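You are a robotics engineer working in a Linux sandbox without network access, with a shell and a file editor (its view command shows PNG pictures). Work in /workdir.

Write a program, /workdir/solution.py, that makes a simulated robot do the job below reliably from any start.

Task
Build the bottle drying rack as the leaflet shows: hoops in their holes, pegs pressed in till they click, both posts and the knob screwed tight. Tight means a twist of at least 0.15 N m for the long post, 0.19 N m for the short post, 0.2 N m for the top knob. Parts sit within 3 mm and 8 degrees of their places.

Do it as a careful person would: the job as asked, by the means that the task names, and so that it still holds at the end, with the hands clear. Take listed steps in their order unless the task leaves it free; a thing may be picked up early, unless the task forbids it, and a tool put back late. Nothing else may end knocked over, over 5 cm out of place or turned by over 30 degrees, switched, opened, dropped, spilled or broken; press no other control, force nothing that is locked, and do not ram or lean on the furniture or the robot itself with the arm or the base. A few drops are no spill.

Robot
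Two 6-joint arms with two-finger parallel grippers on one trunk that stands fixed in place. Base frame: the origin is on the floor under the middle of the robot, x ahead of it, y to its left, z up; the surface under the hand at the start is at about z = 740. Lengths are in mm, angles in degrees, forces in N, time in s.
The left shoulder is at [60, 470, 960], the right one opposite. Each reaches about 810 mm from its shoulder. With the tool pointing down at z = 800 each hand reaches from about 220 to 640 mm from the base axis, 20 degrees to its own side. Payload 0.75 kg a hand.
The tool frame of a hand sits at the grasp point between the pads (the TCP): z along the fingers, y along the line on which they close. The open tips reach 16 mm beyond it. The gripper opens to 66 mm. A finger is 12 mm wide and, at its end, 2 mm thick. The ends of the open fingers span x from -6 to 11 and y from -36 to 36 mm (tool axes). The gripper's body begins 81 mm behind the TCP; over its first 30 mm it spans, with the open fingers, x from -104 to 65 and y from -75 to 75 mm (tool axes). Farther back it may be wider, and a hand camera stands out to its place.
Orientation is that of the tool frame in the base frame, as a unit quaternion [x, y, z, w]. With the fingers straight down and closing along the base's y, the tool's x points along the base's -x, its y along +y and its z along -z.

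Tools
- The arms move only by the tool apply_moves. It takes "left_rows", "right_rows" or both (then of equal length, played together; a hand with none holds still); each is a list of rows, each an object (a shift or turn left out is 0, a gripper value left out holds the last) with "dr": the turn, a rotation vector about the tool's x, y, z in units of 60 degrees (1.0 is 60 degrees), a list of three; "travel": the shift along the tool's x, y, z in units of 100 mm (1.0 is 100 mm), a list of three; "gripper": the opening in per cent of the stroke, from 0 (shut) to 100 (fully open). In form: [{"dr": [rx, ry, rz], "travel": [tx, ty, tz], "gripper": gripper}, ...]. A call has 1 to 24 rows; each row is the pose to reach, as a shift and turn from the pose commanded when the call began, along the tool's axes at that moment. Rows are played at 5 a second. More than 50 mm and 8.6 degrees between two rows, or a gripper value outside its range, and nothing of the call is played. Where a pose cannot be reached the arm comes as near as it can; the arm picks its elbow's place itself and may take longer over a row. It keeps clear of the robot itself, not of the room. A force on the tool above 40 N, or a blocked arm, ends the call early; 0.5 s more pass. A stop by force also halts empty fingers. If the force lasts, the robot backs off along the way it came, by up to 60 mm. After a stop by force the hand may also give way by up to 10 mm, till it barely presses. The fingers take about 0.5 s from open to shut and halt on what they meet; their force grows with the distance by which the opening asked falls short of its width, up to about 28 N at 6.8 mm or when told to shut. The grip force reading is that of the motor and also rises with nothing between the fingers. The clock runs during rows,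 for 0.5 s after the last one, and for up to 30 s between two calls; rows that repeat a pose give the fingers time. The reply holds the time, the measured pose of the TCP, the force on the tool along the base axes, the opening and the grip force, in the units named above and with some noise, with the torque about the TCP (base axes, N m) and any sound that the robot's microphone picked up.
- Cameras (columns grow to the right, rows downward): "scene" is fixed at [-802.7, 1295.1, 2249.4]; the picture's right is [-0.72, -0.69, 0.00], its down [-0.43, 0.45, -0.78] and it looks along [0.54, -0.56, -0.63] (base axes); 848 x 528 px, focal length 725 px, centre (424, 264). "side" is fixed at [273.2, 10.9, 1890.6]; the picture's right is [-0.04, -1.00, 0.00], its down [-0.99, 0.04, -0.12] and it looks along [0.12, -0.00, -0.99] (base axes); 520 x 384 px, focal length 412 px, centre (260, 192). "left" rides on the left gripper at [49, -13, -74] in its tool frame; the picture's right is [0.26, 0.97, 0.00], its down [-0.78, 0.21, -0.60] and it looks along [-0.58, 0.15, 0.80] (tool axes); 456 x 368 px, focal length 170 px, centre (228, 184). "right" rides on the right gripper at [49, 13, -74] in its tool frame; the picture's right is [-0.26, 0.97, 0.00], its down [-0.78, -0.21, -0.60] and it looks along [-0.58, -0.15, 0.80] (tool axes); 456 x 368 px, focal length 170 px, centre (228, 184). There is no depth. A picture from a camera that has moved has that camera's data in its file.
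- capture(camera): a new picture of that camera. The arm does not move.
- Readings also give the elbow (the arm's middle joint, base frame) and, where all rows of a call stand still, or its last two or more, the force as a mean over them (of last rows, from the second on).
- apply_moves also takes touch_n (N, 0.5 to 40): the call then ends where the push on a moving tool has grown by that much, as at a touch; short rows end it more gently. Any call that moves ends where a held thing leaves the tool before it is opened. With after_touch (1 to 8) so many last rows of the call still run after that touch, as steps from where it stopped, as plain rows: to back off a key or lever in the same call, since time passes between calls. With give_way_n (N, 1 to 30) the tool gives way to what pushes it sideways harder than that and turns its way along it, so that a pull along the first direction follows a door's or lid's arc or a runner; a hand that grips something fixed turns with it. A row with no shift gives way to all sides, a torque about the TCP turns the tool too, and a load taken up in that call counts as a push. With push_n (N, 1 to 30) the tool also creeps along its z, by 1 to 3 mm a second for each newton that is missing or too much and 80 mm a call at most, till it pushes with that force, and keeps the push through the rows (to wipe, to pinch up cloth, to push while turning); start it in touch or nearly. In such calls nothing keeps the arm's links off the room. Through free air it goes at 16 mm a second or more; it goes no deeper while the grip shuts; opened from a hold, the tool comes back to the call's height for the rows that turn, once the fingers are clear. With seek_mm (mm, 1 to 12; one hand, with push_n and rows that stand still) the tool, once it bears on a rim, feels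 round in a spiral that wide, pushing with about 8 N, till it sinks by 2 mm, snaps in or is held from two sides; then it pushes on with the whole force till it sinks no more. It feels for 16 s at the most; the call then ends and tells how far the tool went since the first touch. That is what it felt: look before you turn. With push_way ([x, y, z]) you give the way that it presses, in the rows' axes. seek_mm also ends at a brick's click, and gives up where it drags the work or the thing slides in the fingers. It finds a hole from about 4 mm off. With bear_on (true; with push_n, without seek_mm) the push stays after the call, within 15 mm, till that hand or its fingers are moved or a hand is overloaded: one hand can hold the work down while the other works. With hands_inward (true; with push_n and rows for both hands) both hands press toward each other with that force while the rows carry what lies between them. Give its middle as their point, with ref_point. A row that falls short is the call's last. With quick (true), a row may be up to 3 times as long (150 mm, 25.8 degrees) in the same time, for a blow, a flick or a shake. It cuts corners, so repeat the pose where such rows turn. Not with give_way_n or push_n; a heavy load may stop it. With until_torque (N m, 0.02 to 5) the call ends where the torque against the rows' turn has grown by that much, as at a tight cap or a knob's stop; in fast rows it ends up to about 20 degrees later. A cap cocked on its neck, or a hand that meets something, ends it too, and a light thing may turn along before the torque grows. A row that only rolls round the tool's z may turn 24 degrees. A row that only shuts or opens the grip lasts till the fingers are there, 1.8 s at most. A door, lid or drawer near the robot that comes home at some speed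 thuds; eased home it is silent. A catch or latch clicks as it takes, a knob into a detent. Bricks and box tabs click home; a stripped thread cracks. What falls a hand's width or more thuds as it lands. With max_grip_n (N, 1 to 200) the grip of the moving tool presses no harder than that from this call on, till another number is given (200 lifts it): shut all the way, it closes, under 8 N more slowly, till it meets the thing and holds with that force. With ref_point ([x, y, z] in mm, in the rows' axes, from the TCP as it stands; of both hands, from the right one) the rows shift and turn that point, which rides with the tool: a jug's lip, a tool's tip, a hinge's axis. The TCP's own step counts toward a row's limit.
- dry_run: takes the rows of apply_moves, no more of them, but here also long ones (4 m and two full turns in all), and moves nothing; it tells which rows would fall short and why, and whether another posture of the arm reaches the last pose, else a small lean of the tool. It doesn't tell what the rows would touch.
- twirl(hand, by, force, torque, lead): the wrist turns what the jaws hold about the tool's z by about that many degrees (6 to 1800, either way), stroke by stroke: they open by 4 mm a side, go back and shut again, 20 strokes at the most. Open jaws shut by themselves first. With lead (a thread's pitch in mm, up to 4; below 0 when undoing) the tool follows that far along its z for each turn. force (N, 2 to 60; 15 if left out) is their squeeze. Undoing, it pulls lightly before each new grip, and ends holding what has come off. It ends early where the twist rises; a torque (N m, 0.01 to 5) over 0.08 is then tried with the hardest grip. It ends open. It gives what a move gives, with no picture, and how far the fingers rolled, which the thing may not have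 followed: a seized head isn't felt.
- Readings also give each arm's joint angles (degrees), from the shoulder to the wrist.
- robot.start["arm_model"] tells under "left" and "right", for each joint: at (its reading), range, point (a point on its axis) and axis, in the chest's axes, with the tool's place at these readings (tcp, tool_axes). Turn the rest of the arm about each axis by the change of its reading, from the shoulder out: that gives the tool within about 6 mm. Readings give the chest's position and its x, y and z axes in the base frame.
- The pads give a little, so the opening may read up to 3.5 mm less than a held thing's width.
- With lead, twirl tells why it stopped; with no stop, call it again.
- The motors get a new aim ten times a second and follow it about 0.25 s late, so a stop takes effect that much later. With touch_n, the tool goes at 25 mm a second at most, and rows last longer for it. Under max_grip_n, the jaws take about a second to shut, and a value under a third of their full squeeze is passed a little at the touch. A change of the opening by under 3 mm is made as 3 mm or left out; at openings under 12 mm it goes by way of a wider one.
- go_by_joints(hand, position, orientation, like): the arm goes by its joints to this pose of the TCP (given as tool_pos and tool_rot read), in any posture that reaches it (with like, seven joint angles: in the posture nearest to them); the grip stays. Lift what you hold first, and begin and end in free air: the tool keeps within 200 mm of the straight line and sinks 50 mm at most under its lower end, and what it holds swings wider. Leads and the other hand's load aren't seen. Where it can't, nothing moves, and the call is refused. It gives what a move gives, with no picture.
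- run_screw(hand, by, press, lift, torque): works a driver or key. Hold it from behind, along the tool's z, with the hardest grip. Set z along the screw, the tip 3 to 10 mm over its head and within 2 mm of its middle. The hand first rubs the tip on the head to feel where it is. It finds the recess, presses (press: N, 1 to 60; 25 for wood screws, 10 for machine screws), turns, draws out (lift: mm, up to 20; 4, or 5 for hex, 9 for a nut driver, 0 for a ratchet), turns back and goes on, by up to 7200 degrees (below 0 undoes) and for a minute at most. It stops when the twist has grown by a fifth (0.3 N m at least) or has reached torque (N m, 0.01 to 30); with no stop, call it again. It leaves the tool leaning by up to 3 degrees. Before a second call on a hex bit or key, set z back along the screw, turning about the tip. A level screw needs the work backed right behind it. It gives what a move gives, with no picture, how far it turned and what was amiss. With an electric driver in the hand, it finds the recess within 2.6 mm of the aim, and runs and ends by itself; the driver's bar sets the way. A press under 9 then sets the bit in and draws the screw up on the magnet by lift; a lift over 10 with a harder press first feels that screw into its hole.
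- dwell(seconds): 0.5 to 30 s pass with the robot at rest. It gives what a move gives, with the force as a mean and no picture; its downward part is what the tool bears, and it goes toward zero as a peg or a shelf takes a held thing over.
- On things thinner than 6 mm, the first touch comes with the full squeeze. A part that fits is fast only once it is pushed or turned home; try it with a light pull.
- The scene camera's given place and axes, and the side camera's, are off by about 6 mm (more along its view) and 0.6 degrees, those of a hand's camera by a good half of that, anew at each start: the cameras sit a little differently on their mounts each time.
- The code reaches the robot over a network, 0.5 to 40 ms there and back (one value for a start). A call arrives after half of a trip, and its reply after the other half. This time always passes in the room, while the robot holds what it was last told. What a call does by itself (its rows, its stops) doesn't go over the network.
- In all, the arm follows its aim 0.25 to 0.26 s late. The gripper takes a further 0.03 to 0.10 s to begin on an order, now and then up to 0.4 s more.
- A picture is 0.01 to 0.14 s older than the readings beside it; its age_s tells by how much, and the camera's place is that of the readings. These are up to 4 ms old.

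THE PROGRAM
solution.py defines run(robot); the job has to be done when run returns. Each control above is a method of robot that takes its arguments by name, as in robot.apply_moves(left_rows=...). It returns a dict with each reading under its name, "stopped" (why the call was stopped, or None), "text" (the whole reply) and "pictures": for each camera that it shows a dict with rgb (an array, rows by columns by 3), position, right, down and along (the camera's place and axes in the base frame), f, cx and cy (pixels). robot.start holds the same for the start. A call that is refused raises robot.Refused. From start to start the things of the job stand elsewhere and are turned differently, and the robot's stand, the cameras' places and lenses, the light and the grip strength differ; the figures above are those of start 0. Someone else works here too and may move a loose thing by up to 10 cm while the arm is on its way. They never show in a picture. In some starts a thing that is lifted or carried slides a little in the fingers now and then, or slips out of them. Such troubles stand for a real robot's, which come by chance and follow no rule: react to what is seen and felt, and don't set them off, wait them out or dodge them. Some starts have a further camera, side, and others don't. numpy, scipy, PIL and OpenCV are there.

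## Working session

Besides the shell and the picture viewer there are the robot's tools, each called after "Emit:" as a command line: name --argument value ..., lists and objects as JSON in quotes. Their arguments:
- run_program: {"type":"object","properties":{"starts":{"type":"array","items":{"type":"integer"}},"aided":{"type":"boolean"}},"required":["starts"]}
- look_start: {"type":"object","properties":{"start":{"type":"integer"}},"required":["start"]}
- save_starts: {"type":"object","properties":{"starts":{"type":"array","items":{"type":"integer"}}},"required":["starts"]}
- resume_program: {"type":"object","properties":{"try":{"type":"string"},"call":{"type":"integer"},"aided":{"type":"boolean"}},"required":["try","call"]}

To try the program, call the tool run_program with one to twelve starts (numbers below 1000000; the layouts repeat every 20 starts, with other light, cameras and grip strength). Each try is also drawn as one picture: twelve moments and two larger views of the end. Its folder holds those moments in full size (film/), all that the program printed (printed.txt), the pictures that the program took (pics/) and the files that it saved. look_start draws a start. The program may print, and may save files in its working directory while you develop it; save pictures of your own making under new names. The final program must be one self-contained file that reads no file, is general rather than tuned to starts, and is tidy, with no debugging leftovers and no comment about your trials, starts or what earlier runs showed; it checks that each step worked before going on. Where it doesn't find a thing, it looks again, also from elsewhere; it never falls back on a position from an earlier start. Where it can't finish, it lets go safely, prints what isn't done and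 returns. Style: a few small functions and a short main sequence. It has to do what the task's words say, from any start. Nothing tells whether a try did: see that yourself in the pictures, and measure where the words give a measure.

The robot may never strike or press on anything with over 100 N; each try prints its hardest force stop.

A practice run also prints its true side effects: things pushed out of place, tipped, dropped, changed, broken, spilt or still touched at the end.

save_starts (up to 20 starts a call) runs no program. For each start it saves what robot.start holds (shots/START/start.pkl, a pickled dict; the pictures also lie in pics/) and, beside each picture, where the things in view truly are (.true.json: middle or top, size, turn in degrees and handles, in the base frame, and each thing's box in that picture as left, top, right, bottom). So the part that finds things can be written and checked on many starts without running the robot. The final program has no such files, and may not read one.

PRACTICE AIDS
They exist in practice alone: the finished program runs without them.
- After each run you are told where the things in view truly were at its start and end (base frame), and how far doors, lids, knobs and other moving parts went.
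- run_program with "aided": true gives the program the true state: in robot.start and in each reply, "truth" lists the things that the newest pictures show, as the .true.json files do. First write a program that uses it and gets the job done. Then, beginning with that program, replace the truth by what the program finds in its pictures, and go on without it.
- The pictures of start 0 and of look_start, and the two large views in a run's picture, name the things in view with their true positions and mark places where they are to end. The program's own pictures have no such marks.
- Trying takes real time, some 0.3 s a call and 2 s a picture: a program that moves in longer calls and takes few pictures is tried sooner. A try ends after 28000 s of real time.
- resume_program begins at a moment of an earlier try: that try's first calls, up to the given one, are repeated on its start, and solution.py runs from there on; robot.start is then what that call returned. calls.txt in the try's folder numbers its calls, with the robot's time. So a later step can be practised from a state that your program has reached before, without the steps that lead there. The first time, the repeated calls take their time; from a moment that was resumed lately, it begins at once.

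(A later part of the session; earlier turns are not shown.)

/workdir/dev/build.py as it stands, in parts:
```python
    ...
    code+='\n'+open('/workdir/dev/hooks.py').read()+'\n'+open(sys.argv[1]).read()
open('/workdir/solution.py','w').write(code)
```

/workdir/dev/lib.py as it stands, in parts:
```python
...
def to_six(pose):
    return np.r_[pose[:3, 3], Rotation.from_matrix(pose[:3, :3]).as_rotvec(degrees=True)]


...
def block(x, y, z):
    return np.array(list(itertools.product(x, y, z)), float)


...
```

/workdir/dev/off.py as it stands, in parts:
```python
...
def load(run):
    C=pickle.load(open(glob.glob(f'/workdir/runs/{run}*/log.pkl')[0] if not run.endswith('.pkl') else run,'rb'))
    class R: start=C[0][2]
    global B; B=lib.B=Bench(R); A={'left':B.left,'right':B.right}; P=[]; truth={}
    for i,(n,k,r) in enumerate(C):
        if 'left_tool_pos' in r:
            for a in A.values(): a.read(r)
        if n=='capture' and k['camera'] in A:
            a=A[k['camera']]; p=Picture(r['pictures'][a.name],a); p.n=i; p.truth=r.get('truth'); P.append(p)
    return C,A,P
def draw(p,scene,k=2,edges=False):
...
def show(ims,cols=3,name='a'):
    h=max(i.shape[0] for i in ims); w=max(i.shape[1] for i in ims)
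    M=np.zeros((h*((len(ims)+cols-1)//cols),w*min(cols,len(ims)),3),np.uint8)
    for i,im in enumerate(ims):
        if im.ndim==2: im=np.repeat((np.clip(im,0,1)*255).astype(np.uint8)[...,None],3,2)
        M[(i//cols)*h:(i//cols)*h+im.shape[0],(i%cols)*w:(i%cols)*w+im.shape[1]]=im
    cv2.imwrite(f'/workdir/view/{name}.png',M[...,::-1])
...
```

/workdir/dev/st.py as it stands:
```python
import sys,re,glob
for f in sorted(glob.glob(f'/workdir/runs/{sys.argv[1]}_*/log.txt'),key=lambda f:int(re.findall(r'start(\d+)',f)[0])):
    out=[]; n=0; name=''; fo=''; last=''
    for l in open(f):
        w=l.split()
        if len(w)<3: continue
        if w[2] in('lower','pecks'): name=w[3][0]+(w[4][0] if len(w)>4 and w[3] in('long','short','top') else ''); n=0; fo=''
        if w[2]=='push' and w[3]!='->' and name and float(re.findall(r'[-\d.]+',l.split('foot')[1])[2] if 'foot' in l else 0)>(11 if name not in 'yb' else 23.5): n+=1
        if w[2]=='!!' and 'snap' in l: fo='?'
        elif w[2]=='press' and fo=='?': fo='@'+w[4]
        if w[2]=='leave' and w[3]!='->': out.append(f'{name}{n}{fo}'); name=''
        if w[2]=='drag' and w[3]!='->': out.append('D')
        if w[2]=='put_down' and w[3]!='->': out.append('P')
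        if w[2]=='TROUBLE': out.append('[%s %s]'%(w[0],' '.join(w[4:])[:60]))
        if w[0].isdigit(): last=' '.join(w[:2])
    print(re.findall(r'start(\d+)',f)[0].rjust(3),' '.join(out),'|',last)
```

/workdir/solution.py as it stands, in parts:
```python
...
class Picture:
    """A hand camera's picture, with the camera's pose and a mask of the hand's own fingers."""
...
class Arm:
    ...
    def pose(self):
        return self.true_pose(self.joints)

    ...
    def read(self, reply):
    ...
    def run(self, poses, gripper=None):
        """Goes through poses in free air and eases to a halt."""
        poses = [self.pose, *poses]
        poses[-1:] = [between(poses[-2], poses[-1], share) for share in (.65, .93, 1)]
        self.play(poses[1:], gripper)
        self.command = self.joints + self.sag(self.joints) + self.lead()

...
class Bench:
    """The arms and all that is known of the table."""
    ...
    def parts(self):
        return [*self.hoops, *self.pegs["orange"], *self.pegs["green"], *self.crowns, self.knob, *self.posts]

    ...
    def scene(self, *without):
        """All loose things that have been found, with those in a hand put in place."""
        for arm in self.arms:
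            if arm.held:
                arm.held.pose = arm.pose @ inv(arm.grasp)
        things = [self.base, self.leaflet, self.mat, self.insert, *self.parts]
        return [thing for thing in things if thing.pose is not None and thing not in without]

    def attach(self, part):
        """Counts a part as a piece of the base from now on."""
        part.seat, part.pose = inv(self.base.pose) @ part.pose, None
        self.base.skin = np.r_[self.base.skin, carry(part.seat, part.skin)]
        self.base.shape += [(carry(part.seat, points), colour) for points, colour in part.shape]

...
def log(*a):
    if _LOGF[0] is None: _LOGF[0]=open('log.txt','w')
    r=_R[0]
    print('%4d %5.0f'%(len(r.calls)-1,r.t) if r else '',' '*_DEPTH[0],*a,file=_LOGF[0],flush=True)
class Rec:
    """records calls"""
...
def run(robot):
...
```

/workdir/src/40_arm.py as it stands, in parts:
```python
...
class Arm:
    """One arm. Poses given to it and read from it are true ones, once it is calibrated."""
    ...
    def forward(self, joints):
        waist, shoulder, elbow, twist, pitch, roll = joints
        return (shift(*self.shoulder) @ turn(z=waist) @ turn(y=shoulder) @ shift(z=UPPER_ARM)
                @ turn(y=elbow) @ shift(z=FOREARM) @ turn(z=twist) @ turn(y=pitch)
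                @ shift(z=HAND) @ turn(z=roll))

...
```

```bash
cd /workdir && awk '/ lower hoop/,0' runs/015_start4/log.txt | grep -v -e '^  File' -e '^    ' | cut -c1-150 | head -36; grep -h "leave -> green" runs/015_*/log.txt | cut -c1-100 | head -12
```

```text
  73   142  lower hoop
  76   150   glance rack base 0.87/373 d[-0.5 -0.1 -0.3  0.3]
  76   150   check_grip -> ('hoop 0.18/45 d[-1.3  0.8  0.5  0.7]', 'truth', ([297.0, -77.0, 826.0], 83.0, 1)) 
  78   152   glance rack base 0.77/366 d[ 0.3  0.3 -0.1  0.3]
  78   152   check_grip -> ('hoop 0.06/48 d[-3.4  0.8 -1.   1.7]', 'truth', ([299.0, -76.0, 809.0], 83.0, 1)) 
  83   159   push foot [ 1.2  1.1 16.6]
  84   161   push -> foot [ 2.6  1.4 13.2]F [-2.   5.9  5.2] T -0.01 open 10.8 
  85   162   press -> 4 foot [ 2.6  0.9 13.2]F [-2.   7.8  4.9] T 0.01 open 10.8 
  87   163   glance rack base 0.78/357 d[-0.5 -0.2  0.1  0.4]
  87   163   check_grip -> ('hoop 0.20/44 d[-2.2  0.9  0.2  1.1]', 'truth', ([302.0, -79.0, 815.0], 83.0, 0)) 
  89   167   push foot [-0.2  0.6 13.7]
  90   168   push -> foot [ 0.4 -0.5 10.7]F [-1.5  2.5  0.2] T -0.04 open 10.8 
  91   169   press -> 4 foot [-0.1  0.1  8.3]F [ 2.8 -2.8  0.5] T 0.05 open 10.8 
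  93   171   glance rack base 0.80/354 d[-0.7  0.3 -0.1  0.1]
  93   171   check_grip -> ('hoop 0.10/42 d[-3.3  1.1 -0.2  1.9]', 'truth', ([297.0, -77.0, 805.0], 82.0, 1)) 
  97   177   push foot [ 1.  -0.2 12.9]
  98   178   push -> foot [ 1.1 -0.1 12.6]F [-2.5  5.   4.4] T -0.03 open 10.8 
  99   179   press -> 4 foot [ 1.6 -1.  12.9]F [-2.8  7.1  4.7] T 0.07 open 10.8 
 101   180   glance rack base 0.89/332 d[ 0.2  0.1 -0.   0.1]
 101   180   check_grip -> ('hoop 0.81/54 d[-3.5  0.2  1.4  2.8]', 'truth', ([294.0, -76.0, 814.0], 83.0, 5)) 
 102   181   push foot [-1.9 -1.  15.7]
 103   183   push -> foot [-2.5 -0.4 12.9]F [-0.1 -0.1  0.6] T 0.04 open 10.8 
 104   184   press -> 4 foot [-2.9  1.7 13. ]F [-0.6 -0.2  3.3] T 0.02 open 10.8 
 106   185   glance rack base 0.89/348 d[-0.1  0.1 -0.1  0.1]
 106   185   check_grip -> ('hoop 0.24/41 d[-1.2  0.8  0.6  0.5]', 'truth', ([294.0, -75.0, 814.0], 83.0, 3)) 
 108   188   push foot [ 0.1  0.9 14.3]
 109   190   push -> foot [ 1.9 -0.  11.6]F [0.6 0.  1.7] T 0.03 open 10.8 
 110   191   press -> 4 foot [ 2.1  0.3 11.3]F [-0.3  3.8  2.1] T -0.04 open 10.8 
 112   192   glance rack base 0.86/343 d[ 0.8 -0.3  0.   0.2]
 112   192   check_grip -> ('hoop 0.19/42 d[-2.1  0.8  0.1  1.3]', 'truth', ([297.0, -79.0, 814.0], 83.0, 2)) 
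 116   198   push foot [ 0.5 -2.  14.9]
 117   199   push -> foot [ 0.7 -3.3 13. ]F [-1.   2.7  3.5] T -0.02 open 10.8 
 118   200   press -> 4 foot [ 0.7 -3.1 13. ]F [-0.4  0.2  6.9] T 0.02 open 10.8 
 120   202   glance rack base 0.88/352 d[-0.6  0.3 -0.1  0.1]
 120   202   check_grip -> ('hoop 0.24/38 d[-1.8  0.8  0.2  0.9]', 'truth', ([296.0, -77.0, 811.0], 83.0, 1)) 
 122   205   push foot [ 1.9  1.  16. ]
 246   377  leave -> green peg 0.99/97 d[-0.2  0.1  3.   0.5] 
 270   405  leave -> green peg 0.97/98 d[-0.1 -0.1  2.9  0.4] 
 295   436  leave -> green peg 0.96/101 d[0.1 0.  3.7 0.7] 
 244   361  leave -> green peg 0.93/68 d[-0.1  0.3  3.3  0.6] 
 298   440  leave -> green peg 1.00/97 d[-0.3  0.1  2.5  0.3] 
 319   467  leave -> green peg 0.98/81 d[-0.1 -0.1  2.7  1. ] 
 280   441  leave -> green peg 0.97/91 d[-0.   0.1  2.2  0.7] 
 302   470  leave -> green peg 0.99/92 d[-0.  -0.2  2.4  1.1] 
 322   497  leave -> green peg 0.94/81 d[-0.1 -0.2  3.4  0.4] 
 393   603  leave -> green peg 1.00/110 d[-0.5  0.2  2.8  1.2] 
 348   515  leave -> green peg 0.99/106 d[-0.1  0.1  2.7  0.5] 
 369   543  leave -> green peg 0.97/101 d[-0.2 -0.   3.5  0.2] 
```

```bash
cd /workdir && grep -h "leave -> orange" runs/015_*/log.txt | cut -c12-100 | head -6; grep -h "leave -> hoop" runs/015_*/log.txt | cut -c12-100 | head -8; sed -i "s/if w\[2\]=='push' and w\[3\]!='->'/if w[2]=='push' and len(w)>3 and w[3]!='->'/" dev/st.py; python3 dev/st.py 015
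cat > dev/rp.py <<'EOF'
"""replays a run with its own code and keeps the state at each capture; state(run, call) gives it in today's lib"""
from off import *
import os,types
def path(run): return glob.glob(f'/workdir/runs/{run}')[0]
_C={}
def calls(run):
    if run not in _C: _C.clear(); _C[run]=pickle.load(open(path(run)+'/log.pkl','rb'))
    return _C[run]
def snap(B):
    T=[B.base,B.leaflet,B.mat,B.insert,*B.parts]
    return dict(poses=[t.pose for t in T],seats=[p.seat for p in B.parts],area=B.area,arms={a.name:(a.offsets,a.mount,a.cast,B.parts.index(a.held) if a.held else None,a.grasp) for a in (B.left,B.right)})
def snaps(run):
    f=path(run)+'/snaps.pkl'
    if not os.path.exists(f):
        C=calls(run); M=types.ModuleType('m'); os.chdir('/tmp'); exec(open(path(run)+'/solution.py').read(),M.__dict__); S={}; box=[]
        init=M.Bench.__init__
        def keep(s,r): init(s,r); box.append(s)
        M.Bench.__init__=keep; M.Rec.save=lambda s:None
        class R:
            start=C[0][2]; Refused=KeyError; i=0
            def __getattr__(s,n):
                def g(**k):
                    s.i+=1; assert C[s.i][0]==n
                    if n=='capture': S[s.i]=snap(box[0])
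                    return C[s.i][2]
                return g
        M.run(R()); pickle.dump(S,open(f,'wb'))
    return pickle.load(open(f,'rb'))
def state(run,i):
    C=calls(run); s=snaps(run)[i]
    class R: start=C[0][2]
    B=Bench(R); B.area=s['area']
    for t,p in zip([B.base,B.leaflet,B.mat,B.insert,*B.parts],s['poses']): t.pose=p
    for p,seat in zip(B.parts,s['seats']):
        if seat is not None: p.pose=B.base.pose@seat; B.attach(p)
    for a in B.arms:
        a.offsets,a.mount,a.cast,h,a.grasp=s['arms'][a.name]; a.held=None if h is None else B.parts[h]; a.read(C[i][2])
    a=B.left if C[i][1]['camera']=='left' else B.right
    p=Picture(C[i][2]['pictures'][a.name],a); p.n=i; p.truth=C[i][2].get('truth')
    return B,a,p
EOF
cd dev; cat > q.py <<'EOF'
from rp import *
ims=[]
for i in (76,78,101):
    B,a,p=state('015_start4',i); ims.append(draw(p,B.scene(),2)[:520,240:700])
show(ims,3)
EOF
time python3 q.py
```

```text
 leave -> orange peg 0.95/40 d[-0.3 -0.1  2.1  0.9] 
 leave -> orange peg 0.92/38 d[-0.3 -0.2  1.   0.5] 
 leave -> orange peg 0.95/39 d[-0.  -0.   1.   0.1] 
 leave -> orange peg 0.87/38 d[-0.3  0.   1.8  0.1] 
 leave -> orange peg 0.89/38 d[-0.2 -0.1  1.7  0.6] 
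 leave -> orange peg 0.92/37 d[-0.2 -0.1  1.9  0.6] 
 leave -> hoop 0.98/43 d[0.2 0.3 3.5 1.7] 
 leave -> hoop 0.98/50 d[-0.  -0.1  1.5  1.1] 
 leave -> hoop 1.00/50 d[-0.   0.1  0.9  1. ] 
 leave -> hoop 0.96/46 d[-0.1  0.1 -0.   0.1] 
 leave -> hoop 0.96/46 d[ 0.1  0.1 -0.1  0.8] 
 leave -> hoop 0.98/47 d[-0.1  0.1 -0.5  0.3] 
 leave -> hoop 0.98/53 d[-0.1  0.   1.8  1.2] 
 leave -> hoop 0.94/51 d[-0.2  0.1  0.6  0.3] 
  0 D D D h1 h1 h1 o1@13 o1@13 o1@13 g1@16 g1@16 g1@19 lp1 y1 P [452 lower the short post does not go in] | 452 654
  2 P D D D D D h1 h1 h1 o1@13 o1@13 o1@19 g1@16 g1@16 g1@10 lp1 y1 [453 lower the short post does not go in] | 453 678
  3 P D D D h1 h1 h1 D D D D D D D o2@19 o1@13 o2@13 g2@16 g1@10 [416 leave the green peg does not sit in its place] | 416 633
  4 D [146 lower the hoop does not go in] | 146 234
  8 P D D D D h10 h5 h1 D D D [302 pick the orange peg is not where it was seen] | 302 450
  9 D D D D h1 h10 h1 D D o1@10 o1@13 o1@13 g2@13 g1@13 g1@10 [391 leave the green peg does not sit in its place] | 391 572
 11 P D h3 h1 h2 o1@13 o1@16 o1@13 g1@13 g1@13 [271 leave the green peg does not sit in its place] | 271 395
 15 D D D D D h1 h3 h1 o2@13 o1@13 o1@16 g1@19 g1@10 g1@16 [343 leave the green peg does not sit in its place] | 343 499
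 16 P D D D [108 drag the rack base is not where it was seen] | 108 202
 17 D D [74 drag the rack base is not where it was seen] | 74 140Traceback (most recent call last):
  File "/workdir/dev/q.py", line 4, in <module>
    B,a,p=state('015_start4',i); ims.append(draw(p,B.scene(),2)[:520,240:700])
          ~~~~~^^^^^^^^^^^^^^^^
  File "/workdir/dev/rp.py", line 37, in state
    a.offsets,a.mount,a.cast,h,a.grasp=s['arms'][a.name]; a.held=None if h is None else B.parts[h]; a.read(C[i][2])
                                                                                                    ~~~~~~^^^^^^^^^
  File "/workdir/dev/lib.py", line 580, in read
    pose = shift(*reply[self.name + "_tool_pos"])
                  ~~~~~^^^^^^^^^^^^^^^^^^^^^^^^^
KeyError: 'right_tool_pos'

real	0m35.976s
user	0m39.959s
sys	0m0.330s
```

View /workdir/view/a.png

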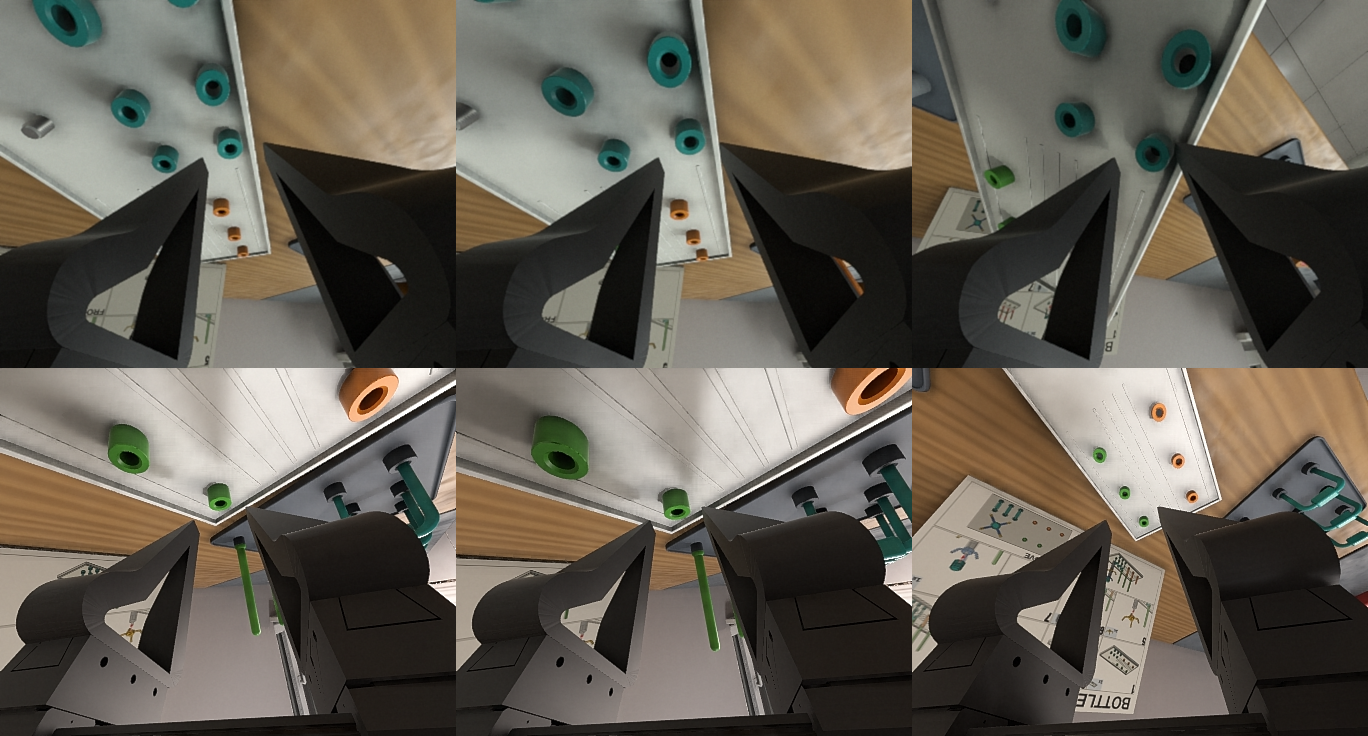

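```bash
cd /workdir/dev && sed -i "s/a.read(C\[i\]\[2\])/a.read(next(c[2] for c in C[i::-1] if a.name+'_tool_pos' in c[2]))/" rp.py && python3 q.py && python3 -c "
from rp import *
C=calls('015_start4'); print(C[76][2].keys()); print(C[75][2]['left_tool_pos'],C[76][2].get('left_tool_pos'),C[76][2]['pictures']['left']['position'],C[76][2]['pictures']['left'].get('age_s'))"
```

```text
dict_keys(['stopped', 'text', 'taken', 'truth', 'pictures'])
[296.7, -78.6, 864.0] None [228.3 -81.7 920.4] 0.036
```

View /workdir/view/a.png

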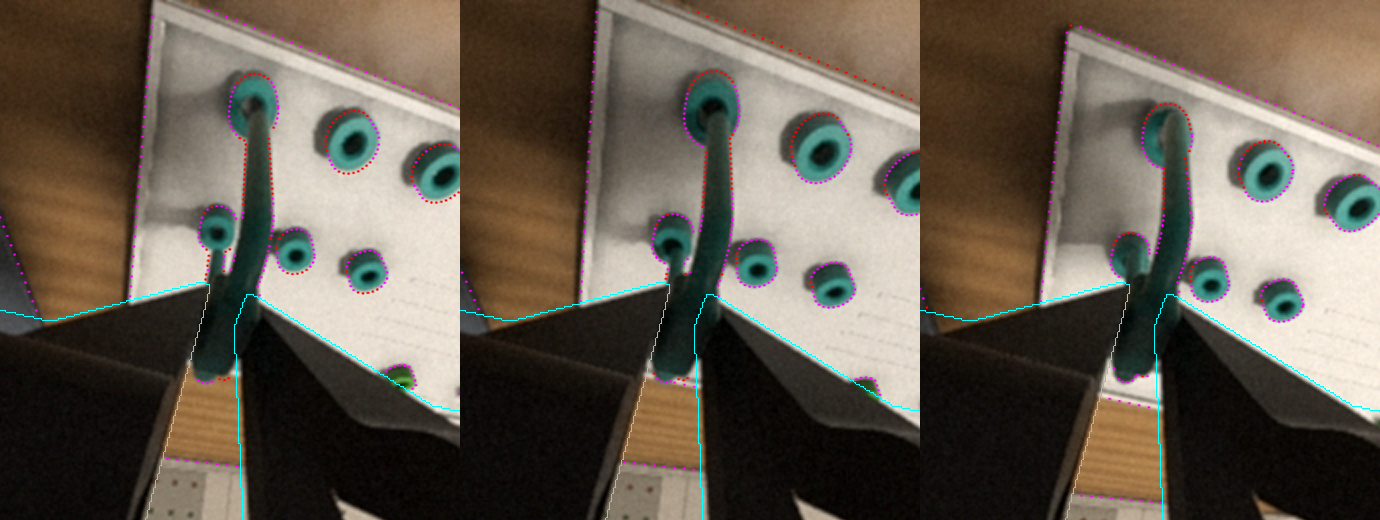

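```bash
cd /workdir/dev && export OMP_NUM_THREADS=1 OPENBLAS_NUM_THREADS=1 && cat > mk.py <<'EOF'
from rp import *
for r in sys.argv[1:]: snaps(r)
EOF
time (python3 mk.py 015_start{0,3,8,11,16} & python3 mk.py 015_start{2,9,15,17}; wait); cat > q.py <<'EOF'
from rp import *
C=calls('015_start9'); 
class R: start=C[0][2]
for nm in ('left','right'):
    a=Arm(R,nm); d=C[0][2]['pictures'][nm]
    cam=lambda d: np.block([[np.c_[d['right'],d['down'],d['along']],np.array(d['position'])[:,None]],[np.array([[0,0,0,1.]])]])
    M=[];
    for n,k,r in C[1:]:
        if n=='capture':
            if k['camera']==nm: M.append(to_six(inv(a.forward(a.joints))@cam(r['pictures'][nm])))
        else: a.read(r)
    M=np.array(M); np.set_printoptions(precision=3); print(nm,len(M),M.mean(0),M.std(0),abs(M-M.mean(0)).max(0)); print(d['right'],d['position'])
EOF
python3 q.py
```

```text
left 73 [ 47.636 -13.153 -73.709 -31.131 -23.976  72.479] [0.403 0.488 0.246 0.054 0.048 0.051] [1.775 1.542 0.598 0.127 0.134 0.117]
[-0.252  0.968  0.018] [ 264.1  155.8 1138.6]
right 21 [ 48.327  13.672 -73.27  -25.669 -33.379 100.836] [0.64  0.452 0.141 0.042 0.056 0.051] [1.5   1.186 0.317 0.082 0.112 0.099]
[ 0.25   0.968 -0.018] [ 233.7  -44.6 1116.8]
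real	2m11.975s
user	3m56.083s
sys	0m3.017s
```

```bash
cd /workdir/dev && cat > q.py <<'EOF'
from rp import *
C=calls('015_start9'); 
class R: start=C[0][2]
np.set_printoptions(precision=2)
print(np.array([r['right_tool_pos'] for n,k,r in C[300:330] if 'right_tool_pos' in r])[:8].T)
nm='left'
a=Arm(R,nm)
cam=lambda d: np.block([[np.c_[d['right'],d['down'],d['along']],np.array(d['position'])[:,None]],[np.array([[0,0,0,1.]])]])
M0=inv(a.forward(a.joints))@cam(C[0][2]['pictures'][nm]); print(to_six(M0))
for i,(n,k,r) in enumerate(C[1:],1):
    if n=='capture':
        if k['camera']==nm and 200<i<290: print(i,r['taken'] if i<205 else '',(cam(r['pictures'][nm])@inv(M0))[:3,3]-a.forward(a.joints)[:3,3],r['pictures'][nm]['age_s'],'last move',mv)
    else:
        p=a.pose[:3,3]; a.read(r); mv=a.pose[:3,3]-p
EOF
python3 q.py
```

```text
[[ 296.2  296.1  296.1  296.1  296.1  296.   296.   296. ]
 [-440.7 -440.7 -440.7 -440.7 -440.7 -440.8 -440.8 -440.8]
 [1030.7 1030.6 1030.6 1030.6 1030.6 1030.6 1030.5 1030.5]]
[ 47.74 -13.5  -74.36 -31.08 -23.96  72.44]
202  [ 0.68  0.03 -0.91] 0.043 last move [-11.5  11.5  36.7]
204  [-0.03 -0.34 -0.46] 0.027 last move [ 32.7 413.3 -14.2]
206  [ 0.2  -0.35 -0.65] 0.018 last move [  5.3  -0.2 -21.6]
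212  [ 0.53 -0.03 -0.75] 0.036 last move [  -1.3 -400.6   22.9]
214  [ 0.38 -0.1  -0.65] 0.035 last move [  1.1   2.9 -19.1]
224  [ 0.55 -0.12 -0.75] 0.043 last move [-3.5  4.2 38.1]
242  [ 0.13 -0.24 -0.45] 0.044 last move [ 224.7 -337.2 -210.6]
244  [-0.1  -0.11 -0.8 ] 0.035 last move [  5.7   1.3 -22.3]
254  [ 0.55  0.02 -0.55] 0.039 last move [  5.8 -63.1 159.7]
256  [ 0.11 -0.1  -0.39] 0.036 last move [  94.6  163.5 -108.7]
258  [ 0.22 -0.04 -0.15] 0.026 last move [  1.1   0.8 -18.1]
263  [ 1.04  0.15 -0.58] 0.023 last move [-132.5 -229.3   21.9]
265  [ 0.76  0.26 -0.26] 0.02 last move [  2.6   1.7 -16.8]
276  [ 0.65  0.03 -0.51] 0.018 last move [-0.5  0.2 38. ]
278  [ 0.32 -0.32 -0.43] 0.034 last move [134.4 295.3 -12. ]
280  [-0.12  0.03 -1.07] 0.048 last move [  0.4   0.9 -19.6]
285  [ 0.76  0.07 -0.28] 0.021 last move [-117.7 -235.5   18. ]
287  [ 0.7  -0.13 -0.26] 0.029 last move [  2.4   0.7 -13.3]
```

```bash
cd /workdir && ls src dev runs && wc -l src/*.py
```

```text
dev:
armdata.pkl
build.py
cache
dims.py
ds.py
g0.py
g1.py
g2.py
g3.py
g4.py
g5.py
g6.py
g7.py
g8.py
head0.py
hooks.py
k0.py
k1.py
k2.py
k3.py
k4.py
k5.py
lib.py
mk.py
mont.py
mounts.pkl
o1.py
o10.py
o11.py
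o12.py
o13.py
o2.py
o3.py
o4.py
o5.py
o6.py
o7.py
o8.py
o9.py
off.py
p0.py
p1.py
p2.py
q.py
rp.py
s1.py
s2.py
s3.py
st.py
summ.py
t.py
t_a1.py
t_e1.py
t_e2.py
t_e3.py
t_e4.py
t_m1.py
t_m2.py
t_servo.py
t_servo2.py
t_survey.py
top.py
v0.py

runs:
002_start17
003_start0
004_start13
004_start4
005_start1
006_start1
007_start0
007_start2
007_start3
007_start4
007_start5
007_start6
007_start7
007_start8
008_start4
009_start4
010_start4
011_start4
012_start4
013_start1
013_start10
013_start11
013_start12
013_start13
013_start14
013_start15
013_start16
013_start17
013_start18
013_start19
013_start9
014_start19
014_start6
015_start0
015_start11
015_start15
015_start16
015_start17
015_start2
015_start3
015_start4
015_start8
015_start9

src:
10_geometry.py
20_shapes.py
30_vision.py
35_search.py
40_arm.py
45_calibration.py
50_world.py
60_handling.py
62_survey.py
65_base.py
70_steps.py
   93 src/10_geometry.py
  145 src/20_shapes.py
  208 src/30_vision.py
   67 src/35_search.py
  163 src/40_arm.py
   88 src/45_calibration.py
  146 src/50_world.py
  215 src/60_handling.py
   39 src/62_survey.py
  154 src/65_base.py
  104 src/70_steps.py
 1422 total
```

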